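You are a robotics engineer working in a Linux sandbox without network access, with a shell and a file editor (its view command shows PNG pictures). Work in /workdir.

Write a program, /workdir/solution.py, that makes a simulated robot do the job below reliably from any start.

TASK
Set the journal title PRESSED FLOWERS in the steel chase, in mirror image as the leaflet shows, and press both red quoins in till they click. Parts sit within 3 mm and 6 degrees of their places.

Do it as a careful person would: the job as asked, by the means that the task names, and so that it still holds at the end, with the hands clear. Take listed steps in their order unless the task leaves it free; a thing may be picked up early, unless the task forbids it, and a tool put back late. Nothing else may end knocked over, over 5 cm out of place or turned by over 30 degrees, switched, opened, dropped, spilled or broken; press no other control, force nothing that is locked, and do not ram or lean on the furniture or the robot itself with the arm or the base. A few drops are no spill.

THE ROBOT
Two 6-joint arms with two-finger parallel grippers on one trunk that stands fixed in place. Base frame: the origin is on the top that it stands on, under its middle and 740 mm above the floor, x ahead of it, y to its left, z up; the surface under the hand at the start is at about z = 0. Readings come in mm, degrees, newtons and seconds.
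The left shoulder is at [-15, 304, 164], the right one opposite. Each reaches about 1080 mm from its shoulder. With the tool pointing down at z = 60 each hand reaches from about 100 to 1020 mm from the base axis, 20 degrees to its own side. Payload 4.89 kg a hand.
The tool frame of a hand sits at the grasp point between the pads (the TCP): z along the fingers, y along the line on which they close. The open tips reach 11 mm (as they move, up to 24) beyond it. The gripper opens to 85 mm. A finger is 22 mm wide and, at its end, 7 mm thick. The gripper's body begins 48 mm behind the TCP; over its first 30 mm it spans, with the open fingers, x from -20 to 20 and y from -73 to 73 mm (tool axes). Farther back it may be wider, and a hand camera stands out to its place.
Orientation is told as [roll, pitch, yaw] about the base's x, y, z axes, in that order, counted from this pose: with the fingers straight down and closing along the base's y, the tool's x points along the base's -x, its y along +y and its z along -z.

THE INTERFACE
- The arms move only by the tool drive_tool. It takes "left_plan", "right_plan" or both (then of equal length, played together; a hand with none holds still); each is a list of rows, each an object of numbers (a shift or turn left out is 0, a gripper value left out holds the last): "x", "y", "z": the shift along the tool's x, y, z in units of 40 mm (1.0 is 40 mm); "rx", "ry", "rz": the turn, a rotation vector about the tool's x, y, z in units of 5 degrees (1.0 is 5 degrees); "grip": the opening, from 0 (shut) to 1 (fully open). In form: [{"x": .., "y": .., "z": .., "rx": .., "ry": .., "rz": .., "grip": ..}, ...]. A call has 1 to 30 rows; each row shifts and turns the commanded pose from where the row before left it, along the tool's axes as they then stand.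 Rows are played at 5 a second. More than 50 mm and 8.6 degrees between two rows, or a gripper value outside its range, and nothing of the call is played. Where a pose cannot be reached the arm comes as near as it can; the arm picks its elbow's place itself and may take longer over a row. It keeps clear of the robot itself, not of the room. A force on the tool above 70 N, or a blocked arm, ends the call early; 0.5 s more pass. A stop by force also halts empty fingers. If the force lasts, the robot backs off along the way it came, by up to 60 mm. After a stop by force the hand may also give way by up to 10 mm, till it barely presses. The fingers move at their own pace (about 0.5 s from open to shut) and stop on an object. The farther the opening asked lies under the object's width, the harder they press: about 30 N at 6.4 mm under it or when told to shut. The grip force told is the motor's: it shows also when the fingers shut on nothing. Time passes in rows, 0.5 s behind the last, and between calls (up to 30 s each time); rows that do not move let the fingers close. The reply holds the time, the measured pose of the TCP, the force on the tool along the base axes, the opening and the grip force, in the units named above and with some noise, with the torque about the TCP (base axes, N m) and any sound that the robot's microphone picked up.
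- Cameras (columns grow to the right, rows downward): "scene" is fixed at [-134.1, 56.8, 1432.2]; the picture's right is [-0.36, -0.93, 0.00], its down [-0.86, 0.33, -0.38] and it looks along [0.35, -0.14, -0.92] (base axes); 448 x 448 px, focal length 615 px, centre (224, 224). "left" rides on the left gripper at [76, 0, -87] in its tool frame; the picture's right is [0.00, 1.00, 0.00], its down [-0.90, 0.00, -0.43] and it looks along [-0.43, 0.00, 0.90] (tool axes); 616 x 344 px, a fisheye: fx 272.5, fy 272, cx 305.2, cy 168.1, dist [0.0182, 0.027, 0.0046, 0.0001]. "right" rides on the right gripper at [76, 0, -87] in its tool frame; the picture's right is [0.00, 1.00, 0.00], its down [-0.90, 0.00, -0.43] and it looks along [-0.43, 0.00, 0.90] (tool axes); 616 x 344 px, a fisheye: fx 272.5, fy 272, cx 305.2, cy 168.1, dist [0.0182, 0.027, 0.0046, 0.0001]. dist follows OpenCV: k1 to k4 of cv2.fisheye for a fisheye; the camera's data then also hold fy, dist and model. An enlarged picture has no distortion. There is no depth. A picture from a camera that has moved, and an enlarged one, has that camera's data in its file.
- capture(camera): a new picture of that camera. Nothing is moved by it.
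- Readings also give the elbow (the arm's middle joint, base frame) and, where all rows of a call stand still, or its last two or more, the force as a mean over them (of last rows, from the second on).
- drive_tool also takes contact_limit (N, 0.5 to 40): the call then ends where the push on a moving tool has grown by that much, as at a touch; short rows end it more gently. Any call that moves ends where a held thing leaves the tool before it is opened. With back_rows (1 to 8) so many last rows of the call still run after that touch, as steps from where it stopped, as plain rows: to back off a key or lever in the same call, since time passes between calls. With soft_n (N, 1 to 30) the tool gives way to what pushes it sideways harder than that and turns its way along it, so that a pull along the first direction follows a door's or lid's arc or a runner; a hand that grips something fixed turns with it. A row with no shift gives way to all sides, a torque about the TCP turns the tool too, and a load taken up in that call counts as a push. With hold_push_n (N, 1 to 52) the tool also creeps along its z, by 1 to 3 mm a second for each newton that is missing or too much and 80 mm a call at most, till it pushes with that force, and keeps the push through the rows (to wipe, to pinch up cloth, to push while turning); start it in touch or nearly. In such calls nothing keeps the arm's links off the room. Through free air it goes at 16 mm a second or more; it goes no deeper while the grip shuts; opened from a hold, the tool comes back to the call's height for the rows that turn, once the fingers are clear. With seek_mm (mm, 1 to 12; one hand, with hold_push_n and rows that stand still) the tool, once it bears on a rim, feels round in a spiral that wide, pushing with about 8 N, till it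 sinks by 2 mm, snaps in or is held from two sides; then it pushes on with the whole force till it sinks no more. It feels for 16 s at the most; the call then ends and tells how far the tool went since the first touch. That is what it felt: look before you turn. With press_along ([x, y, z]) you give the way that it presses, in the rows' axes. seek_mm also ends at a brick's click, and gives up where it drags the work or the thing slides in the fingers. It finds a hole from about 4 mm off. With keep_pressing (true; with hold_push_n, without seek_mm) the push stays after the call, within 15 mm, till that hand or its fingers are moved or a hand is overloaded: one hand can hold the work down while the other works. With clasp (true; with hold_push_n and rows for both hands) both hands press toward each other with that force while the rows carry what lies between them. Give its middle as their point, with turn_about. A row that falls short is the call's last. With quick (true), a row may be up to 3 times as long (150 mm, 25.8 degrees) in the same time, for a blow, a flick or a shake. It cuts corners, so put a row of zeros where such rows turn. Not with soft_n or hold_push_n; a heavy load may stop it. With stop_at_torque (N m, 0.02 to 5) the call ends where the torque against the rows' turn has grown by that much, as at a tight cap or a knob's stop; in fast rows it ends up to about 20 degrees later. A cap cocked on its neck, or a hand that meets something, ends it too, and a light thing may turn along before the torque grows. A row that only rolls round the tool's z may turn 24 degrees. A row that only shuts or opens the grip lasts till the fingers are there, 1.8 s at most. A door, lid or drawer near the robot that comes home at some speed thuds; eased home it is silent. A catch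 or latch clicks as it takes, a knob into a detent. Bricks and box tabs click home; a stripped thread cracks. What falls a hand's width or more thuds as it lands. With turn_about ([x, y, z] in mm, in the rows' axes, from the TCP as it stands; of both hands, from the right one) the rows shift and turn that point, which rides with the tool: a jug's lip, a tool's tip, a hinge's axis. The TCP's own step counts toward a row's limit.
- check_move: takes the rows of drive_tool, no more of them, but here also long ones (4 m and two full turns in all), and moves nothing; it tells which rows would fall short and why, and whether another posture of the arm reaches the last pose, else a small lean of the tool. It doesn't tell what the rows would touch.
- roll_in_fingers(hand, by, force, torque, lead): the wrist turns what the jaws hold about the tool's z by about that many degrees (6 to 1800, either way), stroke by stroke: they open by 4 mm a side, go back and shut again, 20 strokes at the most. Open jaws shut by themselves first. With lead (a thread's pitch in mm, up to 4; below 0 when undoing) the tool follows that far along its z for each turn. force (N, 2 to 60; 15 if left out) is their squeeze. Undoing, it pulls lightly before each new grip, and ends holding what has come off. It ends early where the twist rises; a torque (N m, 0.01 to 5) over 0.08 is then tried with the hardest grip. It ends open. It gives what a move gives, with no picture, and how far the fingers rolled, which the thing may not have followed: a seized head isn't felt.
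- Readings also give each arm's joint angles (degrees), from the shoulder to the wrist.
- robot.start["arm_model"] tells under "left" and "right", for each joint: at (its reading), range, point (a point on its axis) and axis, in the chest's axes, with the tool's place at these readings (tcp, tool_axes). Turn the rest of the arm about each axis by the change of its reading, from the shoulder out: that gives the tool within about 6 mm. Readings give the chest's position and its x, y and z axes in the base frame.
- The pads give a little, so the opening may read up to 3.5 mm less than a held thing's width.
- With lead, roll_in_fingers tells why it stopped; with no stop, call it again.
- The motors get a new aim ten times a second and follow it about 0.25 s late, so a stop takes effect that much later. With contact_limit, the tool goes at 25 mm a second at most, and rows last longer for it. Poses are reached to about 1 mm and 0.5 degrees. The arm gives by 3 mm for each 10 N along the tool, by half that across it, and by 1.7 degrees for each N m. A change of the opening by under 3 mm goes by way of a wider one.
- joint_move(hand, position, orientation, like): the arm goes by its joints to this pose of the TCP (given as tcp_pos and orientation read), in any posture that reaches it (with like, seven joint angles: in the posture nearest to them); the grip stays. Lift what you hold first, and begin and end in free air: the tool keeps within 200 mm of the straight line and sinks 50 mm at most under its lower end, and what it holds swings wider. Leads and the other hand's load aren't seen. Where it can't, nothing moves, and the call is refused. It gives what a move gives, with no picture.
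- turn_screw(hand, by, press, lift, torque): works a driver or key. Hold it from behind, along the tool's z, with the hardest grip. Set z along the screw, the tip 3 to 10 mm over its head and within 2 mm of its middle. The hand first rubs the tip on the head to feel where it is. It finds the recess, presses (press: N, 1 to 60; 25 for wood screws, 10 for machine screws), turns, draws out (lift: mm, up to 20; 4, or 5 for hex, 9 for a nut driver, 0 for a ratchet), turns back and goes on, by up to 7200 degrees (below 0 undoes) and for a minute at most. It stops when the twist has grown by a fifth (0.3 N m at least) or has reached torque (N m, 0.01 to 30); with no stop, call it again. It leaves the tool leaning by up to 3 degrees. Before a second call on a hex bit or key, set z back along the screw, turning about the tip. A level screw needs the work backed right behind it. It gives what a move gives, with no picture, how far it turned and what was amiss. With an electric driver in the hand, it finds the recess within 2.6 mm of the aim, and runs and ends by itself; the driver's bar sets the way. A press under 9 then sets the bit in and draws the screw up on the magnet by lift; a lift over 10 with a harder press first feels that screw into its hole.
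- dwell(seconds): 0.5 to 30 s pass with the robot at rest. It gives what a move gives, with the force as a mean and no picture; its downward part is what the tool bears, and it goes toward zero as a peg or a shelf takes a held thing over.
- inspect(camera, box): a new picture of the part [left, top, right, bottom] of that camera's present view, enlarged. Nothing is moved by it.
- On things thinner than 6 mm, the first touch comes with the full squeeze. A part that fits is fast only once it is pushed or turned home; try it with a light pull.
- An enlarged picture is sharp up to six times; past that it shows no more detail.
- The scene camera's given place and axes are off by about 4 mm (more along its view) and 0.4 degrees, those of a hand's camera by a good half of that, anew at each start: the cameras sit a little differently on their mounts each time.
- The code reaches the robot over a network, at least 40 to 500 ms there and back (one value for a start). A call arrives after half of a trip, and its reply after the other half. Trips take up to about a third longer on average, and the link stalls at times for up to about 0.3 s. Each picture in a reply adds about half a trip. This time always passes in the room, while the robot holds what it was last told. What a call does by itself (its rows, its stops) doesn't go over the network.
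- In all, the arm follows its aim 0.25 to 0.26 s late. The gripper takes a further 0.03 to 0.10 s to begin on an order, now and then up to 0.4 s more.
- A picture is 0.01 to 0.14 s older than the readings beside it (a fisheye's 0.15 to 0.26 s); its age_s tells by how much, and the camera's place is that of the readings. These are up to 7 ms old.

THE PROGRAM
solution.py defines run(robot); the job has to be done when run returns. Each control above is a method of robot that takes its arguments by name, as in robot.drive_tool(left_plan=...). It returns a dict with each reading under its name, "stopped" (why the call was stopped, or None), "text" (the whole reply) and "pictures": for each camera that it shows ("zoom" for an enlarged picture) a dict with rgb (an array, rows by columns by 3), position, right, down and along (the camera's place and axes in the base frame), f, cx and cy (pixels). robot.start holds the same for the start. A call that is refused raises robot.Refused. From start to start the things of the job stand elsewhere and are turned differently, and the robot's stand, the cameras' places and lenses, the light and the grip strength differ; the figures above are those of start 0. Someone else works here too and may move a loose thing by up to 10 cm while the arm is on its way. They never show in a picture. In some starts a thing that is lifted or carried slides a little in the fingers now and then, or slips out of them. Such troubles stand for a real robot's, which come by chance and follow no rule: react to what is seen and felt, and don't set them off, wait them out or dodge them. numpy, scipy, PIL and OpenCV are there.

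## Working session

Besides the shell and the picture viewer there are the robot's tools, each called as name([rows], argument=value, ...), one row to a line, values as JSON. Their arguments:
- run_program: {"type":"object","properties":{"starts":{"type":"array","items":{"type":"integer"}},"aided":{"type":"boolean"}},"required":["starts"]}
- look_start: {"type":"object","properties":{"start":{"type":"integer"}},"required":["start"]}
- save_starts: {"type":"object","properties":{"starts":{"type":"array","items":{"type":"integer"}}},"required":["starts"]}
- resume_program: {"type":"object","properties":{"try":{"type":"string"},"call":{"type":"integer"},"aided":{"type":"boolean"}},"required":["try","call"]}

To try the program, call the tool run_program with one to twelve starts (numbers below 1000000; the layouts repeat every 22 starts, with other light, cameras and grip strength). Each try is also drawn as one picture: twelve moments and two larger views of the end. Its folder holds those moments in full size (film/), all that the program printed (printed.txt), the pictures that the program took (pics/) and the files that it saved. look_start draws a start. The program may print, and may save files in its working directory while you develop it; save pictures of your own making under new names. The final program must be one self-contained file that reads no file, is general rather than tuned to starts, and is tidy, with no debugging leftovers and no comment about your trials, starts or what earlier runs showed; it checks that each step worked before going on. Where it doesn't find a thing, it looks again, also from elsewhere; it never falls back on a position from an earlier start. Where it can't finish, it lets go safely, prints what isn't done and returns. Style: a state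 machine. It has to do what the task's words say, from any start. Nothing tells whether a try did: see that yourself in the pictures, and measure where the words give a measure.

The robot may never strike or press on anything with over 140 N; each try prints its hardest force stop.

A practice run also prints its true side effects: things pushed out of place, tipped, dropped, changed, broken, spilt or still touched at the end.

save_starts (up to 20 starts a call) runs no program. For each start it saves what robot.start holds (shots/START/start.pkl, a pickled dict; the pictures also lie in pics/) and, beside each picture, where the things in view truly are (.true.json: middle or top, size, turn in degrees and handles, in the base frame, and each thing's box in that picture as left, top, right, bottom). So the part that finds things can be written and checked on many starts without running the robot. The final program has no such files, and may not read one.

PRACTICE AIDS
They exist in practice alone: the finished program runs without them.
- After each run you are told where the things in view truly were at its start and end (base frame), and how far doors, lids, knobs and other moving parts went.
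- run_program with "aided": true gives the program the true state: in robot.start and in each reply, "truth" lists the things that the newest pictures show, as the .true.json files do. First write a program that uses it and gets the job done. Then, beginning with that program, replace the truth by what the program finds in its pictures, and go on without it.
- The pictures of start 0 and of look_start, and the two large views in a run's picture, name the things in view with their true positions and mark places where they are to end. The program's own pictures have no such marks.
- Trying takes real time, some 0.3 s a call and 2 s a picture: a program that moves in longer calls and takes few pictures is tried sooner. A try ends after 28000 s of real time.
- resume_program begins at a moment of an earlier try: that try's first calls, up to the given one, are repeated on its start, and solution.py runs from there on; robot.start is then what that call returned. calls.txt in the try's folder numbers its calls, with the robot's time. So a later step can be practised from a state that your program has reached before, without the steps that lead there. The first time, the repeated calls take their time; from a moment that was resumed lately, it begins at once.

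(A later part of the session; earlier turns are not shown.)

```bash
cd /workdir; cat dev/trace.py dev/drop.py dev/h.py dev/dev.sh dev/build.sh dev/sum2.py dev/tr.py dev/show.py dev/reg.py dev/ed.py
```

```text
# ---- development only
import pickle, time, base64, zlib, copy
import builtins
TRACE=open('trace.txt','w',buffering=1)
def print(*a,**k):
    builtins.print(*a,file=TRACE)
    if str(a[0]).startswith(('END','Not done','Done')): builtins.print(*a)
np.set_printoptions(precision=2,suppress=True,linewidth=200)
class Counted:
    def __init__(s,r): s.r=r;s.n=0;s.t=0;s.start=r.start;s.Refused=r.Refused;s.F={}
    def __getattr__(s,k):
        f=getattr(s.r,k)
        def g(**kw):
            s.n+=1;o=f(**kw);s.t=o.get('time',s.t) or s.t
            if k=='drive_tool':
                a='left' if 'left_plan' in kw else 'right'
                s.F[a]=np.array(o[a+'_ft_force'])
                extra=[l for l in o['text'].split('\n') if l and not l.startswith(('left','right','chest','time','stopped'))]
                keys=[q for q in o if not q.startswith(('left','right','chest','time','stopped','text','pictures','truth'))]
                st=str(o['stopped']).replace('the force on the tool changed by as much as was asked','touch')
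                if o['stopped'] or extra or keys:
                    print(f"      #{s.n} {st.split(';')[0][:95]} pos {o[a+'_tcp_pos']} F {o[a+'_ft_force']} op {o[a+'_opening']} {extra or ''} {keys or ''}",st if 'click' in st else '')
            return o
        return g
def traced(name,f):
    def g(*a,**k):
        r=f(*a,**k)
        if name=='find_in_hand':
            d=a[2].tool.inverse()@r.frame;e=a[2].tool.inverse()@a[1]
            print(f'      held s{r.support:.2f} d{d.origin-e.origin} rot{Rotation.from_matrix(d.axes@e.axes.T).as_rotvec(degrees=True)}')
        return r
    return g
find_in_hand=traced('find_in_hand',find_in_hand)
_fit=fit;LAST={}
def fit(kind,frame,views,*a,**k):
    r=_fit(kind,frame,views,*a,**k);LAST['fit']=(kind,frame,r);return r
_look=Arm.look;LOOKS=[]
def look(self,point,radius):
    v=_look(self,point,radius);c=copy.copy(v);c.arm=self.name;c.logs=np.round(np.exp(v.logs)-4).astype(np.uint8);c.free=None;c.opening=self.opening
    LOOKS.append((self.robot.n,STATE[0],c.__dict__));return v
Arm.look=look;STATE=[None]
def snapshot(job):
    keep=job.robot,job.views;job.robot=None;job.views=[]
    for a in job.arms: a.robot=None
    def plain(o,seen={}):
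        return o
    import sys
    mod=sys.modules.setdefault('sol',type(sys)('sol'))
    for c in (Job,Arm,Bench,Part,Plan,Frame): c.__module__='sol';setattr(mod,c.__name__,c)
    b=pickle.dumps(job);job.robot,job.views=keep
    for a in job.arms: a.robot=job.robot
    return b
def run(robot):
    robot=Counted(robot);job=Job(robot);state=job.rise;snaps={}
    if 'RESUME' in globals():
        snapshot(job);name,blob,robot.n=pickle.loads(zlib.decompress(base64.b64decode(RESUME)));job=pickle.loads(blob);job.robot=robot
        for a in job.arms: a.robot=robot;a.read(robot.start)
        state=getattr(job,name)
    t0=time.time()
    if 'HOOK' in globals(): HOOK(job)
    try:
        while state:
            n=state.__name__;STATE[0]=n;snaps[robot.n]=(n,snapshot(job),robot.n);b=job.bench;f=b.filled;c_0=b.chase;c0=robot.n;cpu=time.process_time()
            if n in('choose',) and b.filled>=globals().get('UNTIL',99): break
            if time.time()-t0>globals().get('LIMIT',3000): print('END by time limit');break
            state=state();x=''
            if n=='calibrate': x=f'{b.chase.origin} {b.chase.yaw:.2f} '+' '.join(f"{p.kind[:4]}{'' if p.upright else '*'}" for p in b.loose)
            if n in('choose','line_up') and job.plan and state and state.__name__ in('approach','pick'):
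                p=job.plan;x=f'{p.part.kind} {p.part.frame.origin} s{p.part.support:.2f} {p.arm.name} {np.round(p.pick[0][3:])} op{p.opening}'+(f' via {p.spot.origin}' if p.spot else '')
            if n=='verify': x='NONE' if job.part is None else f'{job.part.kind} s{job.part.support:.2f} chase d{(c_0.inverse()@b.chase).origin} d{(b.slot(f).frame.inverse()@job.part.frame).origin}'
            if n=='aim':
                k,f0,(f1,s)=LAST['fit'];d=f0.inverse()@f1;x=f'{k} s{s:.2f} d{d.origin} {d.yaw:.2f}'
            if n in('lower','close_up','press'): x=f'off {b.chase.axes.T@(job.arm.pose[:3]-job.plan.put[0][:3])} F{b.chase.axes.T@robot.F[job.arm.name]}'
            if n=='examine': x=' '.join(f"{p.kind[:4]}{'' if p.upright else '*'}:{p.sides_seen}" for p in b.loose if p.sides_seen is not None)
            if n in('examine','search','put_down'): x+=' | '+' '.join(f"{p.kind[:4]}@{b.chase.inverse()(p.frame.origin).round(1)}up{p.frame.axes[2].round(1)}s{p.support:.2f}" for p in b.loose if b.on_chase(p) or not p.upright or p.kind=='block')
            if n=='draw_chase' or n=='refind_chase': x=f'{b.chase.origin} {b.chase.yaw:.1f} leeway {job.leeway}'
            print(f'[{f}] #{c0} {robot.t:.0f}s {n} {x}'+(f' cpu{time.process_time()-cpu:.0f}' if time.process_time()-cpu>4 else ''))
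    except (Stuck,robot.Refused) as e:
        job.give_up(e)
    finally:
        print('END filled',job.bench.filled,f'real {time.time()-t0:.0f}s')
        pickle.dump(snaps,open('snaps.pkl','wb'))
        for l in LOOKS:
            for k in ('tool','lens'): l[2][k]=(l[2][k].axes,l[2][k].origin)
            l[2]['logs']=cv2.imencode('.png',l[2]['logs'])[1]
        pickle.dump(LOOKS,open('looks.pkl','wb'))
LIMIT=3900
def HOOK(job):
    import random
    rnd=random.Random(int(abs(job.robot.start['pictures']['scene']['position'][0])*1000));done=set();carry=Job.carry
    def dropping(self):
        plan,arm,b=self.plan,self.arm,self.bench
        if not plan.spot and b.filled not in done:
            done.add(b.filled)
            if rnd.random()<(0.28 if plan.part.kind in GLYPHS else 0.6):
                r=rnd.choice((5,10,10,20,35));pose=plan.put[1]+np.r_[rnd.uniform(-r,r),rnd.uniform(-r,r),rnd.uniform(3,12),rnd.uniform(-5,5),rnd.uniform(-5,5),rnd.uniform(-r,r)]
                if self.travel(arm,pose):
                    print('DROP',plan.part.kind,b.chase.axes.T@(pose[:3]-plan.put[1][:3]));arm.grip(45);return self.lose
        return carry(self)
    dropping.__name__='carry';Job.carry=dropping
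    cal=Job.calibrate
    def calib(self):
        r=cal(self)
        if r==self.choose:
            STATE[0]='bar'
            for yaw in (180,130,230): self.look_at(np.array([50,0,107.]),90,260,[(yaw,s) for s in (25,35,45,55)],[self.arm])
        return r
    def wrapped(self): return calib(self)
    wrapped.__name__='calibrate';Job.calibrate=wrapped
import pickle,glob,sys,time
exec(''.join(open(f).read() for f in sorted(glob.glob('/workdir/'+__import__('os').environ.get('SRC','src')+'/*.py'))))
np.set_printoptions(precision=2,suppress=True,linewidth=160)
class Fake:
    def __init__(s,n): s.name=n;s.mount=Frame(np.eye(3),np.zeros(3));s.opening=85
def load(f,opening=85):
    log,truth=pickle.load(open(f+'/look.pkl','rb'))
    arms={n:Fake(n) for n in ('left','right')};V=[]
    for e in log:
        tag,a,pose,p=e[:4]
        arms[a].pose=pose;arms[a].opening=e[4] if len(e)>4 else opening;v=View(p,arms[a]);v.tag=tag;v.rgb=p['rgb'];V.append(v)
    for a in arms.values():
        S=[v for v in V if v.arm is a and v.tag=='survey']
        if S: a.table=table_colour(S)
    return arms,V,truth
RUNS=['runs/008_start7']+sorted(glob.glob('runs/010_*'))
def draw(v,items,sc=1):
    im=np.ascontiguousarray(v.rgb[...,::-1]);im=cv2.resize(im,None,fx=sc,fy=sc,interpolation=cv2.INTER_CUBIC)
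    for kind,fr,*txt in items:
        for t,l in outlines(kind,fr,v):
            cv2.polylines(im,[np.round(((v.project(fr(l))+.5)*sc-.5)*16).astype(np.int32)],True,(0,255,255),1,cv2.LINE_AA,4)
        if txt: cv2.putText(im,str(txt[0]),tuple((v.project(fr.origin)*sc+(10,-14)).astype(int).tolist()),0,.5,(255,255,255),1)
    return im
def sheet(ims,cols,sc=1,out='dev/v.png'):
    ims=list(ims)
    while len(ims)%cols: ims.append(ims[0]*0)
    cv2.imwrite(out,cv2.resize(np.vstack([np.hstack(ims[i:i+cols]) for i in range(0,len(ims),cols)]),None,fx=sc,fy=sc,interpolation=cv2.INTER_AREA))
def snaps(run):
    mod=sys.modules.setdefault('sol',type(sys)('sol'))
    for c in (Job,Arm,Bench,Part,Plan,Frame): setattr(mod,c.__name__,c)
    S=pickle.load(open(run+'/snaps.pkl','rb'))
    return {k:(v[0],pickle.loads(v[1])) for k,v in S.items()}
def looks(run):
    S=snaps(run);out=[]
    for n,state,d in pickle.load(open(run+'/looks.pkl','rb')):
        k=max(k for k in S if k<n);job=S[k][1];last=S[max(S)][1]
        arm=[a for a in last.arms if a.name==d['arm']][0]
        v=View.__new__(View);v.arm=arm;v.tool=Frame(*d['tool']);v.lens=Frame(*d['lens']);v.focal=d['focal'];v.centre=d['centre']
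        v.rgb=cv2.imdecode(d['logs'],1);v.logs=np.log(v.rgb.astype(np.float32)+4);v.free=np.ones(v.logs.shape[:2],np.uint8)
        balls=hand_balls(d['opening'])
        for side in (-1,1):
            finger=balls[(side*balls[:,1]>0)&(balls[:,2]>-40)]
            v.free=v.without(v.tool(np.vstack([finger[:,:3]+finger[:,3:]*w for w in np.vstack([np.eye(3),-np.eye(3)])]))).free
        v.n=n;v.state=state;v.job=job;v.opening=d['opening'];out.append(v)
    return out
#!/bin/bash
cd /workdir; echo "$1" > dev/opt.py; cat dev/trace.py dev/opt.py > dev/x.py; dev/build.sh dev/x.py
#!/bin/bash
cd /workdir; cat src/*.py "$@" > solution.py; python3 -c "import ast;ast.parse(open('solution.py').read())"
# one line per part with a detour
import sys,re,collections
AB=dict(choose='',approach='a',line_up='l',pick='P',carry='c',aim='',lower='L',close_up='',press='Q',release='',verify='V',lose='X',search='s',examine='e',put_down='T',divert='D',draw_chase='DRAW',refind_chase='REFIND',review='R',rise='',survey='S',calibrate='C')
for r in sys.argv[1:]:
    per=collections.OrderedDict();drops={};f=0;end=[]
    for l in open(r+'/trace.txt'):
        m=re.match(r'\[(\d+)\] #(\d+) (\d+)s (\w+)(.*)',l)
        if m: f=int(m[1]);per.setdefault(f,[]).append((AB[m[4]],m[2],int(m[3])))
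        elif l.startswith('DROP'): drops[f]=l.split()[1]
        elif re.search('Done|Not done|END|Error|Trace|above 70|blocked',l): end.append(l.strip()[:70])
        elif re.search('left the|leaves|slipped',l): drops[f]='SLIP'
    print('==',r.split('/')[-1],*end)
    for f,S in per.items():
        t=''.join(s[0] for s in S)
        if t.replace('SC','').replace('Q','') not in('alPcLV','R'): print(f'  [{f}] #{S[0][1]} {drops.get(f,"")} {S[-1][2]-S[0][2]}s',t.replace('alPcT','(T)').replace('alPcLV','(SET)').replace('alPcX','(X)')[:150])
# usage: tr.py run [from_call] [to_call]  - compact trace of states
import sys,re
r=sys.argv[1];a=int(sys.argv[2]) if len(sys.argv)>2 else 0;b=int(sys.argv[3]) if len(sys.argv)>3 else 1e9;n=0
for l in open(f'/workdir/runs/{r}/trace.txt'):
    m=re.match(r'\[(\d+)\] #(\d+) (\d+)s (\w+)(.*)',l);k=re.match(r'\s+#(\d+)',l)
    if m or k: n=int(m[2] if m else k[1])
    if a<=n<=b:
        l=re.sub(r'\s+',' ',l).replace('[ ','[').replace(' ]',']').replace('. ',' ').replace('.]',']')
        if m and m[4] in('line_up','approach','release','pick','carry','close_up','aim') and not m[5].strip().startswith(('x',)) and 'via' not in l and len(sys.argv)<5: print(m[4][:4],end=' ');continue
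        print(re.sub(r'stopped in row \d+ \(\w+ hand\): ','',l)[:190])
# usage: show.py run from to [max] [cols] - re-runs detection on the looks and draws it
exec(open('dev/h.py').read())
r,a,b=sys.argv[1],int(sys.argv[2]),int(sys.argv[3]);mx=int(sys.argv[4]) if len(sys.argv)>4 else 12
L=[v for v in looks('runs/'+r) if a<=v.n<=b];ims=[];i=0
while i<len(L) and len(ims)<mx:
    v=L[i];W=[v]
    if i+1<len(L) and L[i+1].state==v.state and L[i+1].n-v.n<=4 and v.state in('examine','approach','put_down') and abs(np.linalg.norm(L[i+1].tool.origin-v.tool.origin)-40)<4: W.append(L[i+1])
    i+=len(W);bench=v.job.bench;t=time.time();P=bench.parts_in(W)
    print(v.n,v.state,len(W),*[f"{p.kind[:4]}{p.frame.origin.round(1)}up{p.frame.axes[2].round(1)}s{p.support:.2f}" for p in P],f'{time.time()-t:.1f}s')
    for w in (W if 'both' in sys.argv else W[:1]):
        im=cv2.resize(draw(w,[(p.kind,p.frame,f'{p.kind[:4]}{p.support:.2f}') for p in P]),(616,616));cv2.putText(im,f'{w.n} {w.state}',(5,25),0,.9,(0,0,255),2);ims.append(im)
sheet(ims,4,0.5)
# regression of find_parts on survey views: usage reg.py out.pkl runs...
exec(open('dev/h.py').read())
out={}
for r in sys.argv[2:]:
    L=looks(r);S=snaps(r);J=[s[1] for s in S.values() if s[0] in ('choose','approach','examine','search')]
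    if not J: continue
    b=J[0].bench;b.loose=[];t=time.time()
    b.note([p for v in L if v.state=='survey' for p in b.parts_in([v])])
    out[r]=[(p.kind,p.frame.origin,p.frame.axes[2],p.support) for p in b.loose]
    print(r,len(b.loose),' '.join(sorted(p.kind[:4]+('' if p.upright else '*') for p in b.loose)),round(time.time()-t),flush=True)
pickle.dump(out,open(sys.argv[1],'wb'))
def sub(f,a,b,n=1):
    f='/workdir/'+f;s=open(f).read();assert s.count(a)>=1,(f,a);assert n==0 or s.count(a)==n,(f,a,s.count(a));open(f,'w').write(s.replace(a,b))
def between(f,a,b,new):
    f='/workdir/'+f;s=open(f).read();i=s.index(a);j=s.index(b,i) if b else len(s);open(f,'w').write(s[:i]+new+s[j:])
```

```bash
cd /workdir; dev/dev.sh "LIMIT=2700"; wc -l solution.py; cp -r src dev/src_024
```

```text
1734 solution.py
```

run_program(starts=[44,47,50,51,52,56,57,60,62,63,64,65])

```text
start 44: the program ran to its end; ended at 877 s after 626 calls; force stops 0; side effects: none; picture: runs/025_start44/film.png
truly, at the start (base frame, mm): steel chase middle [295.0, -50.0, 7.0], turned 80.0 degrees; letter p block middle [137.0, -2.0, 12.0], turned -50.0 degrees; letter r block middle [264.0, -349.0, 18.0], turned 176.0 degrees; letter e block middle [385.0, 88.0, 12.0], turned -105.0 degrees; letter s block middle [168.0, -106.0, 12.0], turned -3.0 degrees; letter e block middle [400.0, -4.0, 12.0], turned 38.0 degrees; letter d block middle [138.0, -55.0, 12.0], turned 43.0 degrees; wide spacer block middle [432.0, -118.0, 10.0], turned -111.0 degrees; letter f block middle [256.0, 85.0, 12.0], turned -56.0 degrees; letter o block middle [470.0, 209.0, 12.0], turned 178.0 degrees; letter w block middle [439.0, -263.0, 12.0], turned 173.0 degrees; letter e block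 middle [261.0, 166.0, 18.0], turned -168.0 degrees; letter r block middle [394.0, 43.0, 12.0], turned -168.0 degrees; letter s block middle [426.0, -166.0, 12.0], turned 52.0 degrees; narrow spacer block middle [276.0, -262.0, 16.0], turned 113.0 degrees; red quoin middle [452.0, -423.0, 11.0], turned 83.0 degrees
truly, at the end (base frame, mm): steel chase middle [296.0, -50.0, 7.0], turned 79.0 degrees; letter p block middle [285.0, 21.0, 16.0], turned 79.0 degrees; letter r block middle [316.0, -78.0, 16.0], turned 79.0 degrees; letter e block middle [269.0, -60.0, 16.0], turned 79.0 degrees; letter s block middle [272.0, -44.0, 16.0], turned 79.0 degrees; letter s block middle [313.0, -94.0, 16.0], turned 79.0 degrees; letter e block middle [278.0, -13.0, 16.0], turned 79.0 degrees; letter d block middle [265.0, -78.0, 16.0], turned 79.0 degrees; wide spacer block middle [261.0, -96.0, 14.0], turned -101.0 degrees; letter f block middle [334.0, 12.0, 16.0], turned 79.0 degrees; letter l block middle [331.0, -3.0, 16.0], turned 79.0 degrees; letter o block middle [328.0, -20.0, 16.0], turned -101.0 degrees; letter w block middle [323.0, -41.0, 16.0], turned 79.0 degrees; letter e block middle [319.0, -61.0, 16.0], turned 79.0 degrees; letter r block middle [282.0, 4.0, 16.0], turned 79.0 degrees; letter s block middle [275.0, -29.0, 16.0], turned 79.0 degrees
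Done. 
END filled 18 real 1384s

start 47: the program ran to its end; ended at 958 s after 556 calls; force stops 0; side effects: none; picture: runs/025_start47/film.png
truly, at the start (base frame, mm): steel chase middle [300.0, 10.0, 7.0], turned -90.0 degrees; letter p block middle [214.0, 87.0, 12.0], turned -15.0 degrees; letter r block middle [172.0, 42.0, 12.0], turned 73.0 degrees; letter e block middle [429.0, -72.0, 12.0], turned -57.0 degrees; letter s block middle [110.0, -62.0, 12.0], turned 120.0 degrees; letter s block middle [146.0, -136.0, 12.0], turned -109.0 degrees; letter e block middle [309.0, 176.0, 18.0], turned 76.0 degrees; letter d block middle [413.0, -18.0, 12.0], turned -88.0 degrees; wide spacer block middle [425.0, 58.0, 10.0], turned -146.0 degrees; letter f block middle [283.0, 374.0, 12.0], turned -164.0 degrees; letter l block middle [414.0, 114.0, 12.0], turned 7.0 degrees; letter o block middle [124.0, -10.0, 12.0], turned 1.0 degrees; letter w block middle [223.0, -227.0, 18.0], turned 45.0 degrees; letter e block middle [106.0, 252.0, 12.0], turned 66.0 degrees; letter r block middle [130.0, 79.0, 12.0], turned 164.0 degrees; letter s block middle [516.0, -261.0, 12.0], turned -147.0 degrees
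truly, at the end (base frame, mm): steel chase middle [300.0, 10.0, 7.0], turned -90.0 degrees; letter p block middle [325.0, -57.0, 16.0], turned -90.0 degrees; letter r block middle [325.0, -40.0, 16.0], turned -90.0 degrees; letter e block middle [325.0, 26.0, 16.0], turned -90.0 degrees; letter s block middle [275.0, 51.0, 16.0], turned -90.0 degrees; letter s block middle [325.0, -6.0, 16.0], turned -90.0 degrees; letter e block middle [325.0, -22.0, 16.0], turned -90.0 degrees; letter d block middle [325.0, 44.0, 16.0], turned -90.0 degrees; wide spacer block middle [325.0, 63.0, 14.0], turned -90.0 degrees; letter f block middle [275.0, -58.0, 16.0], turned -90.0 degrees; letter l block middle [275.0, -43.0, 16.0], turned -90.0 degrees; letter o block middle [275.0, -26.0, 16.0], turned 90.0 degrees; letter w block middle [274.0, -4.0, 16.0], turned -90.0 degrees; letter e block middle [275.0, 16.0, 16.0], turned -90.0 degrees; letter r block middle [274.0, 34.0, 16.0], turned -90.0 degrees; letter s block middle [325.0, 10.0, 16.0], turned -90.0 degrees
Done. 
END filled 18 real 1358s

start 50: the program ran to its end; ended at 810 s after 587 calls; force stops 0; side effects: none; picture: runs/025_start50/film.png
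truly, at the start (base frame, mm): steel chase middle [194.0, 19.0, 7.0], turned -99.0 degrees; letter p block middle [328.0, 80.0, 12.0], turned 173.0 degrees; letter r block middle [215.0, -331.0, 18.0], turned -19.0 degrees; letter e block middle [374.0, 109.0, 12.0], turned 68.0 degrees; letter s block middle [368.0, -20.0, 12.0], turned 21.0 degrees; letter s block middle [284.0, -350.0, 18.0], turned 163.0 degrees; letter e block middle [425.0, 101.0, 12.0], turned 166.0 degrees; letter d block middle [325.0, 29.0, 12.0], turned 163.0 degrees; wide spacer block middle [513.0, -299.0, 10.0], turned -54.0 degrees; letter f block middle [445.0, 157.0, 12.0], turned -98.0 degrees; letter l block middle [306.0, 399.0, 12.0], turned 84.0 degrees; letter o block middle [385.0, 389.0, 12.0], turned 165.0 degrees; letter w block middle [309.0, -62.0, 12.0], turned 135.0 degrees; letter e block middle [216.0, 197.0, 18.0], turned -29.0 degrees; letter r block middle [406.0, 27.0, 12.0], turned -52.0 degrees; letter s block middle [430.0, -41.0, 12.0], turned -155.0 degrees
truly, at the end (base frame, mm): steel chase middle [206.0, 19.0, 7.0], turned -99.0 degrees; letter p block middle [219.0, -51.0, 16.0], turned -99.0 degrees; letter r block middle [185.0, 47.0, 16.0], turned -99.0 degrees; letter e block middle [225.0, -17.0, 16.0], turned -99.0 degrees; letter s block middle [228.0, -1.0, 16.0], turned -99.0 degrees; letter s block middle [188.0, 63.0, 16.0], turned -99.0 degrees; letter e block middle [232.0, 31.0, 16.0], turned -99.0 degrees; letter d block middle [235.0, 48.0, 16.0], turned -99.0 degrees; wide spacer block middle [238.0, 67.0, 14.0], turned -100.0 degrees; letter f block middle [170.0, -44.0, 16.0], turned -99.0 degrees; letter l block middle [173.0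, -29.0, 16.0], turned -99.0 degrees; letter o block middle [175.0, -12.0, 16.0], turned -99.0 degrees; letter w block middle [179.0, 9.0, 16.0], turned -99.0 degrees; letter e block middle [182.0, 30.0, 16.0], turned -99.0 degrees; letter r block middle [222.0, -34.0, 16.0], turned -99.0 degrees; letter s block middle [230.0, 15.0, 16.0], turned -99.0 degrees
Done. 
END filled 18 real 1369s

start 51: the program ran to its end; ended at 893 s after 575 calls; force stops 0; side effects: none; picture: runs/025_start51/film.png
truly, at the start (base frame, mm): steel chase middle [300.0, 10.0, 7.0], turned -90.0 degrees; letter p block middle [211.0, 53.0, 12.0], turned -101.0 degrees; letter r block middle [500.0, -300.0, 12.0], turned 14.0 degrees; letter e block middle [277.0, 261.0, 18.0], turned -144.0 degrees; letter s block middle [55.0, -235.0, 12.0], turned 110.0 degrees; letter s block middle [284.0, -399.0, 12.0], turned -7.0 degrees; letter e block middle [399.0, 69.0, 12.0], turned 134.0 degrees; letter d block middle [384.0, -82.0, 12.0], turned -179.0 degrees; wide spacer block middle [209.0, 116.0, 10.0], turned -155.0 degrees; letter f block middle [129.0, 259.0, 12.0], turned -41.0 degrees; letter l block middle [109.0, 167.0, 12.0], turned -4.0 degrees; letter o block middle [121.0, 111.0, 12.0], turned -7.0 degrees; letter w block middle [400.0, -11.0, 12.0], turned 77.0 degrees; letter e block middle [440.0, 35.0, 12.0], turned 164.0 degrees; letter r block middle [364.0, 377.0, 12.0], turned -172.0 degrees; letter s block middle [183.0, -45.0, 12.0], turned -121.0 degrees
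truly, at the end (base frame, mm): steel chase middle [296.0, 9.0, 7.0], turned -90.0 degrees; letter p block middle [321.0, -59.0, 16.0], turned -90.0 degrees; letter r block middle [271.0, 32.0, 16.0], turned -90.0 degrees; letter e block middle [321.0, -24.0, 16.0], turned -90.0 degrees; letter s block middle [321.0, 8.0, 16.0], turned -90.0 degrees; letter s block middle [271.0, 50.0, 16.0], turned -90.0 degrees; letter e block middle [321.0, 24.0, 16.0], turned -90.0 degrees; letter d block middle [321.0, 42.0, 16.0], turned -90.0 degrees; wide spacer block middle [321.0, 61.0, 14.0], turned -90.0 degrees; letter f block middle [271.0, -60.0, 16.0], turned -90.0 degrees; letter l block middle [271.0, -44.0, 16.0], turned -90.0 degrees; letter o block middle [271.0, -27.0, 16.0], turned -90.0 degrees; letter w block middle [271.0, -5.0, 16.0], turned -90.0 degrees; letter e block middle [271.0, 15.0, 16.0], turned -90.0 degrees; letter r block middle [321.0, -41.0, 16.0], turned -90.0 degrees; letter s block middle [321.0, -8.0, 16.0], turned -90.0 degrees
Done. 
END filled 18 real 1347s

start 52: the program ran to its end; ended at 1127 s after 796 calls; force stops 1, the hardest at 70 N; side effects: none; picture: runs/025_start52/film.png
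truly, at the start (base frame, mm): steel chase middle [317.0, -86.0, 7.0], turned -87.0 degrees; letter p block middle [253.0, -214.0, 12.0], turned -38.0 degrees; letter r block middle [305.0, -531.0, 12.0], turned -147.0 degrees; letter e block middle [394.0, 290.0, 12.0], turned -117.0 degrees; letter s block middle [381.0, -214.0, 12.0], turned -180.0 degrees; letter s block middle [427.0, -243.0, 12.0], turned 172.0 degrees; letter e block middle [204.0, -135.0, 12.0], turned 86.0 degrees; letter d block middle [440.0, 6.0, 12.0], turned 2.0 degrees; wide spacer block middle [437.0, -83.0, 10.0], turned 104.0 degrees; letter f block middle [237.0, 150.0, 18.0], turned 38.0 degrees; letter l block middle [211.0, 280.0, 12.0], turned -24.0 degrees; letter o block middle [449.0, 109.0, 12.0], turned -151.0 degrees; letter w block middle [387.0, -424.0, 18.0], turned -114.0 degrees; letter r block middle [182.0, -54.0, 12.0], turned -94.0 degrees; letter s block middle [443.0, -328.0, 8.0], turned 34.0 degrees; narrow spacer block middle [139.0, -197.0, 10.0], turned 136.0 degrees
truly, at the end (base frame, mm): steel chase middle [313.0, -88.0, 7.0], turned -87.0 degrees; letter p block middle [342.0, -154.0, 16.0], turned -87.0 degrees; letter r block middle [287.0, -66.0, 16.0], turned -87.0 degrees; letter e block middle [340.0, -120.0, 16.0], turned -87.0 degrees; letter s block middle [339.0, -87.0, 16.0], turned -87.0 degrees; letter s block middle [339.0, -103.0, 16.0], turned -87.0 degrees; letter e block middle [338.0, -71.0, 16.0], turned -87.0 degrees; letter d block middle [337.0, -53.0, 16.0], turned -87.0 degrees; wide spacer block middle [336.0, -35.0, 14.0], turned 93.0 degrees; letter f block middle [292.0, -158.0, 16.0], turned -87.0 degrees; letter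 l block middle [292.0, -142.0, 16.0], turned -87.0 degrees; letter o block middle [291.0, -125.0, 16.0], turned -87.0 degrees; letter w block middle [290.0, -103.0, 16.0], turned -87.0 degrees; letter e block middle [288.0, -83.0, 16.0], turned -87.0 degrees; letter r block middle [341.0, -137.0, 16.0], turned -87.0 degrees; letter s block middle [286.0, -49.0, 16.0], turned -87.0 degrees
Done. 
END filled 18 real 1645s

start 56: the program ran to its end; ended at 1067 s after 807 calls; force stops 0; side effects: none; picture: runs/025_start56/film.png
truly, at the start (base frame, mm): steel chase middle [268.0, 55.0, 7.0], turned -4.0 degrees; letter p block middle [338.0, 248.0, 18.0], turned -117.0 degrees; letter r block middle [224.0, -115.0, 12.0], turned -58.0 degrees; letter e block middle [333.0, 390.0, 12.0], turned -65.0 degrees; letter s block middle [316.0, -108.0, 12.0], turned 99.0 degrees; letter s block middle [248.0, -199.0, 18.0], turned 33.0 degrees; letter e block middle [265.0, 297.0, 18.0], turned 135.0 degrees; letter d block middle [237.0, 191.0, 18.0], turned -13.0 degrees; wide spacer block middle [204.0, -304.0, 16.0], turned 61.0 degrees; letter l block middle [421.0, 37.0, 12.0], turned -68.0 degrees; letter w block middle [450.0, -257.0, 12.0], turned -7.0 degrees; letter e block middle [410.0, -41.0, 12.0], turned -14.0 degrees; letter r block middle [195.0, -77.0, 12.0], turned -67.0 degrees; letter s block middle [239.0, -51.0, 12.0], turned -111.0 degrees; narrow spacer block middle [333.0, -426.0, 10.0], turned -83.0 degrees; red quoin middle [322.0, -379.0, 7.0], turned -118.0 degrees
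truly, at the end (base frame, mm): steel chase middle [273.0, 58.0, 7.0], turned -4.0 degrees; letter p block middle [343.0, 77.0, 16.0], turned -4.0 degrees; letter r block middle [244.0, 35.0, 16.0], turned -5.0 degrees; letter e block middle [308.0, 80.0, 16.0], turned -4.0 degrees; letter s block middle [276.0, 82.0, 16.0], turned -4.0 degrees; letter s block middle [222.0, 37.0, 16.0], turned -5.0 degrees; letter e block middle [265.0, 33.0, 16.0], turned -5.0 degrees; letter d block middle [242.0, 85.0, 16.0], turned -4.0 degrees; wide spacer block middle [224.0, 87.0, 14.0], turned -4.0 degrees; letter l block middle [325.0, 28.0, 16.0], turned -5.0 degrees; letter o block middle [307.0, 30.0, 16.0], turned -5.0 degrees; letter w block middle [286.0, 32.0, 16.0], turned -5.0 degrees; letter e block middle [260.0, 83.0, 16.0], turned -4.0 degrees; letter r block middle [325.0, 78.0, 16.0], turned -4.0 degrees; letter s block middle [292.0, 81.0, 16.0], turned -4.0 degrees; narrow spacer block middle [204.0, 38.0, 18.0], turned -5.0 degrees
Not done (too many attempts to lower the part into the chase). Still to be set: quoin
END filled 17 real 1674s

start 57: the program ran to its end; ended at 813 s after 585 calls; force stops 0; side effects: none; picture: runs/025_start57/film.png
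truly, at the start (base frame, mm): steel chase middle [301.0, -88.0, 7.0], turned 96.0 degrees; letter p block middle [432.0, 192.0, 12.0], turned 35.0 degrees; letter r block middle [226.0, -366.0, 18.0], turned -41.0 degrees; letter e block middle [279.0, 294.0, 12.0], turned 95.0 degrees; letter s block middle [317.0, -499.0, 12.0], turned 0.0 degrees; letter s block middle [365.0, -352.0, 18.0], turned -150.0 degrees; letter e block middle [100.0, 65.0, 12.0], turned -60.0 degrees; letter d block middle [190.0, 12.0, 12.0], turned -66.0 degrees; wide spacer block middle [198.0, -35.0, 10.0], turned -161.0 degrees; letter f block middle [296.0, 67.0, 18.0], turned -1.0 degrees; letter l block middle [227.0, 70.0, 18.0], turned -107.0 degrees; letter o block middle [117.0, 157.0, 12.0], turned -35.0 degrees; letter w block middle [261.0, -421.0, 18.0], turned -5.0 degrees; letter e block middle [356.0, 308.0, 12.0], turned 8.0 degrees; letter r block middle [294.0, 219.0, 18.0], turned -43.0 degrees; letter s block middle [443.0, -382.0, 12.0], turned -27.0 degrees
truly, at the end (base frame, mm): steel chase middle [299.0, -88.0, 7.0], turned 96.0 degrees; letter p block middle [267.0, -24.0, 16.0], turned 96.0 degrees; letter r block middle [327.0, -109.0, 16.0], turned 96.0 degrees; letter e block middle [271.0, -58.0, 16.0], turned 96.0 degrees; letter s block middle [328.0, -126.0, 16.0], turned 96.0 degrees; letter s block middle [274.0, -90.0, 16.0], turned 96.0 degrees; letter e block middle [325.0, -92.0, 16.0], turned 96.0 degrees; letter d block middle [278.0, -124.0, 16.0], turned 96.0 degrees; wide spacer block middle [280.0, -143.0, 14.0], turned -84.0 degrees; letter f block middle [317.0, -18.0, 16.0], turned 96.0 degrees; letter l block middle [318.0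, -33.0, 16.0], turned 96.0 degrees; letter o block middle [320.0, -50.0, 16.0], turned -84.0 degrees; letter w block middle [322.0, -72.0, 16.0], turned 96.0 degrees; letter e block middle [276.0, -106.0, 16.0], turned 96.0 degrees; letter r block middle [269.0, -41.0, 16.0], turned 96.0 degrees; letter s block middle [273.0, -74.0, 16.0], turned 96.0 degrees
Done. 
END filled 18 real 1318s

start 60: the program ran to its end; ended at 855 s after 589 calls; force stops 0; side effects: none; picture: runs/025_start60/film.png
truly, at the start (base frame, mm): steel chase middle [199.0, 13.0, 7.0], turned 126.0 degrees; letter p block middle [395.0, 160.0, 12.0], turned -109.0 degrees; letter r block middle [74.0, -204.0, 12.0], turned 17.0 degrees; letter e block middle [313.0, 169.0, 12.0], turned -75.0 degrees; letter s block middle [335.0, 121.0, 12.0], turned 74.0 degrees; letter s block middle [292.0, -404.0, 12.0], turned -129.0 degrees; letter e block middle [117.0, 181.0, 12.0], turned 79.0 degrees; letter d block middle [364.0, 32.0, 12.0], turned 58.0 degrees; wide spacer block middle [351.0, -72.0, 10.0], turned 77.0 degrees; letter f block middle [425.0, -39.0, 12.0], turned -161.0 degrees; letter l block middle [403.0, 335.0, 18.0], turned -32.0 degrees; letter o block middle [181.0, 163.0, 12.0], turned 108.0 degrees; letter w block middle [234.0, -167.0, 18.0], turned 80.0 degrees; letter e block middle [427.0, 13.0, 12.0], turned 119.0 degrees; letter r block middle [438.0, 146.0, 12.0], turned 165.0 degrees; letter s block middle [434.0, 76.0, 12.0], turned 172.0 degrees
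truly, at the end (base frame, mm): steel chase middle [212.0, 15.0, 7.0], turned 126.0 degrees; letter p block middle [152.0, 55.0, 16.0], turned 126.0 degrees; letter r block middle [246.0, 11.0, 16.0], turned 126.0 degrees; letter e block middle [201.0, -12.0, 16.0], turned 126.0 degrees; letter s block middle [182.0, 14.0, 16.0], turned 126.0 degrees; letter s block middle [256.0, -3.0, 16.0], turned 126.0 degrees; letter e block middle [236.0, 25.0, 16.0], turned 126.0 degrees; letter d block middle [212.0, -27.0, 16.0], turned 126.0 degrees; wide spacer block middle [223.0, -41.0, 14.0], turned 126.0 degrees; letter f block middle [191.0, 85.0, 16.0], turned 126.0 degrees; letter l block middle [201.0, 73.0, 16.0], turned 126.0 degrees; letter o block middle [211.0, 59.0, 16.0], turned 126.0 degrees; letter w block middle [223.0, 41.0, 16.0], turned 126.0 degrees; letter e block middle [173.0, 27.0, 16.0], turned 126.0 degrees; letter r block middle [162.0, 41.0, 16.0], turned 126.0 degrees; letter s block middle [192.0, 1.0, 16.0], turned 126.0 degrees
Done. 
END filled 18 real 1361s

start 62: the program ran to its end; ended at 1765 s after 1141 calls; force stops 0; side effects: none; picture: runs/025_start62/film.png
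truly, at the start (base frame, mm): steel chase middle [289.0, -8.0, 7.0], turned -91.0 degrees; letter p block middle [152.0, 133.0, 12.0], turned 112.0 degrees; letter r block middle [449.0, -47.0, 12.0], turned 174.0 degrees; letter e block middle [440.0, 176.0, 12.0], turned -40.0 degrees; letter s block middle [182.0, 12.0, 12.0], turned -27.0 degrees; letter s block middle [367.0, -237.0, 18.0], turned -90.0 degrees; letter e block middle [386.0, 68.0, 12.0], turned -42.0 degrees; letter d block middle [345.0, 181.0, 18.0], turned 79.0 degrees; wide spacer block middle [221.0, -430.0, 10.0], turned -99.0 degrees; letter f block middle [438.0, 61.0, 12.0], turned -165.0 degrees; letter l block middle [284.0, 242.0, 18.0], turned -14.0 degrees; letter o block middle [351.0, 121.0, 12.0], turned 16.0 degrees; letter w block middle [381.0, -111.0, 12.0], turned 142.0 degrees; letter e block middle [210.0, 281.0, 18.0], turned -52.0 degrees; letter r block middle [68.0, 171.0, 12.0], turned -138.0 degrees; letter s block middle [136.0, -172.0, 12.0], turned 100.0 degrees
truly, at the end (base frame, mm): steel chase middle [285.0, -9.0, 7.0], turned -91.0 degrees; letter p block middle [309.0, -77.0, 16.0], turned -91.0 degrees; letter r block middle [261.0, 15.0, 16.0], turned -91.0 degrees; letter e block middle [310.0, -42.0, 16.0], turned -91.0 degrees; letter s block middle [310.0, -26.0, 16.0], turned -91.0 degrees; letter s block middle [310.0, -10.0, 16.0], turned -91.0 degrees; letter e block middle [310.0, 6.0, 16.0], turned -91.0 degrees; letter d block middle [311.0, 24.0, 16.0], turned -91.0 degrees; wide spacer block middle [311.0, 42.0, 14.0], turned -91.0 degrees; letter f block middle [259.0, -77.0, 16.0], turned -91.0 degrees; letter l block middle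 [260.0, -62.0, 16.0], turned -91.0 degrees; letter o block middle [260.0, -44.0, 16.0], turned 89.0 degrees; letter w block middle [260.0, -23.0, 16.0], turned -91.0 degrees; letter e block middle [260.0, -2.0, 16.0], turned -91.0 degrees; letter r block middle [309.0, -60.0, 16.0], turned -91.0 degrees; letter s block middle [261.0, 32.0, 16.0], turned -91.0 degrees
Not done (too many attempts to find a way to the quoin). Still to be set: quoin
END filled 17 real 2573s

start 63: the program ran to its end; ended at 659 s after 517 calls; force stops 0; side effects: none; picture: runs/025_start63/film.png
truly, at the start (base frame, mm): steel chase middle [300.0, 10.0, 7.0], turned -90.0 degrees; letter p block middle [419.0, 70.0, 12.0], turned -4.0 degrees; letter r block middle [85.0, -162.0, 12.0], turned -62.0 degrees; letter e block middle [345.0, 201.0, 18.0], turned -91.0 degrees; letter s block middle [406.0, -28.0, 12.0], turned -89.0 degrees; letter s block middle [386.0, -79.0, 12.0], turned -53.0 degrees; letter e block middle [420.0, 406.0, 12.0], turned -132.0 degrees; letter d block middle [123.0, 266.0, 12.0], turned 175.0 degrees; wide spacer block middle [241.0, -329.0, 16.0], turned -8.0 degrees; letter f block middle [291.0, -123.0, 12.0], turned -163.0 degrees; letter l block middle [368.0, 410.0, 12.0], turned 76.0 degrees; letter o block middle [415.0, 11.0, 12.0], turned 163.0 degrees; letter w block middle [212.0, -238.0, 18.0], turned -51.0 degrees; letter e block middle [216.0, -126.0, 12.0], turned 22.0 degrees; letter r block middle [387.0, 223.0, 18.0], turned 24.0 degrees; letter s block middle [331.0, -184.0, 18.0], turned 44.0 degrees
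truly, at the end (base frame, mm): steel chase middle [300.0, 10.0, 7.0], turned -90.0 degrees; letter p block middle [324.0, -58.0, 16.0], turned -90.0 degrees; letter r block middle [274.0, 33.0, 16.0], turned -90.0 degrees; letter e block middle [324.0, -23.0, 16.0], turned -90.0 degrees; letter s block middle [325.0, -7.0, 16.0], turned -90.0 degrees; letter s block middle [325.0, 9.0, 16.0], turned -90.0 degrees; letter e block middle [325.0, 26.0, 16.0], turned -90.0 degrees; letter d block middle [325.0, 43.0, 16.0], turned -90.0 degrees; wide spacer block middle [324.0, 62.0, 14.0], turned 90.0 degrees; letter f block middle [275.0, -59.0, 16.0], turned -90.0 degrees; letter l block middle [275.0, -43.0, 16.0], turned -90.0 degrees; letter o block middle [275.0, -26.0, 16.0], turned 90.0 degrees; letter w block middle [275.0, -4.0, 16.0], turned -90.0 degrees; letter e block middle [275.0, 16.0, 16.0], turned -90.0 degrees; letter r block middle [325.0, -40.0, 16.0], turned -90.0 degrees; letter s block middle [274.0, 50.0, 16.0], turned -90.0 degrees
Done. 
END filled 18 real 1135s

start 64: the program ran to its end; ended at 1009 s after 703 calls; force stops 0; side effects: none; picture: runs/025_start64/film.png
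truly, at the start (base frame, mm): steel chase middle [315.0, -3.0, 7.0], turned 82.0 degrees; letter p block middle [439.0, 94.0, 12.0], turned -141.0 degrees; letter r block middle [74.0, -179.0, 12.0], turned 133.0 degrees; letter e block middle [170.0, 121.0, 12.0], turned -89.0 degrees; letter s block middle [138.0, -77.0, 12.0], turned -59.0 degrees; letter s block middle [515.0, -337.0, 12.0], turned 154.0 degrees; letter e block middle [238.0, 261.0, 18.0], turned 118.0 degrees; letter d block middle [182.0, 82.0, 12.0], turned 3.0 degrees; wide spacer block middle [451.0, -269.0, 10.0], turned 4.0 degrees; letter f block middle [311.0, 303.0, 18.0], turned 91.0 degrees; letter l block middle [174.0, 28.0, 12.0], turned 157.0 degrees; letter o block middle [463.0, 326.0, 12.0], turned 10.0 degrees; letter w block middle [437.0, -49.0, 12.0], turned 92.0 degrees; letter e block middle [432.0, 35.0, 12.0], turned 137.0 degrees; letter r block middle [202.0, 210.0, 18.0], turned 35.0 degrees; letter s block middle [432.0, -110.0, 12.0], turned 26.0 degrees
truly, at the end (base frame, mm): steel chase middle [311.0, -2.0, 7.0], turned 81.0 degrees; letter p block middle [297.0, 68.0, 16.0], turned 81.0 degrees; letter r block middle [332.0, -29.0, 16.0], turned 81.0 degrees; letter e block middle [292.0, 34.0, 16.0], turned 81.0 degrees; letter s block middle [329.0, -46.0, 16.0], turned 81.0 degrees; letter s block middle [287.0, 2.0, 16.0], turned 81.0 degrees; letter e block middle [335.0, -12.0, 16.0], turned 81.0 degrees; letter d block middle [281.0, -32.0, 16.0], turned 81.0 degrees; wide spacer block middle [279.0, -50.0, 14.0], turned 81.0 degrees; letter f block middle [346.0, 61.0, 16.0], turned 81.0 degrees; letter l block middle [344.0, 46.0, 16.0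], turned 81.0 degrees; letter o block middle [341.0, 29.0, 16.0], turned 81.0 degrees; letter w block middle [338.0, 8.0, 16.0], turned 81.0 degrees; letter e block middle [284.0, -14.0, 16.0], turned 81.0 degrees; letter r block middle [294.0, 51.0, 16.0], turned 81.0 degrees; letter s block middle [289.0, 18.0, 16.0], turned 81.0 degrees
Done. 
END filled 18 real 1482s

start 65: the program ran to its end; ended at 1103 s after 663 calls; force stops 0; side effects: none; picture: runs/025_start65/film.png
truly, at the start (base frame, mm): steel chase middle [232.0, 56.0, 7.0], turned 23.0 degrees; letter p block middle [207.0, 199.0, 12.0], turned 174.0 degrees; letter r block middle [140.0, -192.0, 12.0], turned 29.0 degrees; letter e block middle [441.0, 199.0, 12.0], turned 105.0 degrees; letter s block middle [417.0, 10.0, 12.0], turned 87.0 degrees; letter e block middle [447.0, 271.0, 12.0], turned 140.0 degrees; letter d block middle [284.0, 477.0, 12.0], turned -97.0 degrees; wide spacer block middle [502.0, -146.0, 10.0], turned 43.0 degrees; letter f block middle [392.0, 177.0, 12.0], turned -137.0 degrees; letter o block middle [406.0, 128.0, 12.0], turned -4.0 degrees; letter w block middle [214.0, -299.0, 12.0], turned -61.0 degrees; letter e block middle [251.0, 192.0, 12.0], turned 118.0 degrees; letter r block middle [461.0, 411.0, 12.0], turned -75.0 degrees; letter s block middle [409.0, 51.0, 12.0], turned 127.0 degrees; narrow spacer block middle [457.0, -229.0, 10.0], turned 61.0 degrees; red quoin middle [277.0, -151.0, 17.0], turned 81.0 degrees
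truly, at the end (base frame, mm): steel chase middle [235.0, 54.0, 7.0], turned 23.0 degrees; letter p block middle [287.0, 104.0, 16.0], turned 22.0 degrees; letter r block middle [223.0, 22.0, 16.0], turned 23.0 degrees; letter e block middle [211.0, 71.0, 16.0], turned 23.0 degrees; letter s block middle [207.0, 16.0, 16.0], turned 23.0 degrees; letter s block middle [226.0, 77.0, 16.0], turned 23.0 degrees; letter e block middle [255.0, 90.0, 16.0], turned 23.0 degrees; letter d block middle [194.0, 65.0, 16.0], turned 23.0 degrees; wide spacer block middle [177.0, 58.0, 14.0], turned -157.0 degrees; letter f block middle [307.0, 58.0, 16.0], turned 23.0 degrees; letter l block middle [293.0, 52.0, 16.0], turned 23.0 degrees; letter o block middle [277.0, 45.0, 16.0], turned 23.0 degrees; letter w block middle [257.0, 36.0, 16.0], turned 23.0 degrees; letter e block middle [239.0, 29.0, 16.0], turned 23.0 degrees; letter r block middle [271.0, 97.0, 16.0], turned 23.0 degrees; letter s block middle [240.0, 84.0, 16.0], turned 23.0 degrees
Done. 
END filled 18 real 1626s
```

```bash
cd /workdir; python3 dev/sum2.py runs/025_*
```

```text
== 025_start44 Done. END filled 18 real 1384s
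  [0] #0  180s SCalalalal(T)(SET)
  [2] #147  50s alPXs(SET)
  [6] #251  58s (T)(SET)
  [13] #452  58s (T)(SET)
  [14] #493  56s (T)(SET)
== 025_start47 Done. END filled 18 real 1358s
  [8] #245  76s (T)(SET)
  [10] #309  70s (T)(SET)
  [12] #372  85s (T)(SET)
  [14] #434  67s (T)(SET)
== 025_start50 Done. END filled 18 real 1369s
  [0] #0  138s SCDRAW(SET)
  [5] #180  49s alPXs(SET)
  [11] #340  66s (SET)lPcLV
  [13] #400  67s (T)(SET)
  [17] #523  69s (T)alPcLQV
== 025_start51 Done. END filled 18 real 1347s
  [8] #260  74s (T)(SET)
  [14] #422  79s (T)(SET)
  [17] #515  81s (T)alPcLQV
== 025_start52 Done. END filled 18 real 1645s
  [1] #90  72s (SET)lPcLV
  [9] #306  64s (T)(SET)
  [12] #400  65s (T)(SET)
  [14] #463  227s e(T)e(T)e(T)e(T)(SET)
  [15] #626  102s alPXs(T)(SET)
  [17] #736  69s (T)alPcLQV
== 025_start56 Not done (too many attempts to lower the part into the chase). Still t END filled 17 real 1674s
  [7] #226  153s (T)alPcDcTDcTalPcDcT(SET)
  [8] #361  103s (T)(SET)lPcLV
  [10] #450  60s (T)(SET)
  [15] #589  81s (SET)lPcLV
  [17] #666  146s e(T)alPcLcLcLcLcLcLcLQcLc
== 025_start57 Done. END filled 18 real 1318s
  [11] #317  56s (T)(SET)
  [12] #358  81s alal(T)(SET)
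  [13] #405  66s (T)(SET)
  [15] #471  63s (T)(SET)
== 025_start60 Done. END filled 18 real 1361s
  [0] #0  165s SCDRAW(SET)
  [9] #288  64s (T)(SET)
  [14] #417  62s (T)(SET)
  [15] #459  68s (T)(SET)
  [17] #539  50s alalalPcLQV
== 025_start62 Not done (too many attempts to find a way to the quoin). Still to be s END filled 17 real 2573s
  [7] #217  73s (T)(SET)
  [12] #365  62s (T)(SET)
  [15] #452  71s (SET)lPcLV
  [17] #526  1018s asasasasesalasasessssssssssesesssssessssessssesssssesessssesessssess
== 025_start63 Done. END filled 18 real 1135s
  [6] #182  60s (T)(SET)
  [7] #223  62s (T)(SET)
== 025_start64 Done. END filled 18 real 1482s
  [7] #204  39s e(SET)
  [15] #395  70s (T)(SET)
  [16] #450  90s al(T)alPcLQV
  [17] #517  251s eal(T)eal(T)eal(T)e(T)alPcLQV
== 025_start65 Done. END filled 18 real 1626s
  [0] #0  183s SC(SET)lPcLV
  [6] #222  65s (T)(SET)
  [7] #262  92s (T)(SET)
  [9] #348  77s (T)(SET)
  [11] #412  112s (T)(SET)lPcLV
  [17] #591  118s eealPcLQV
```

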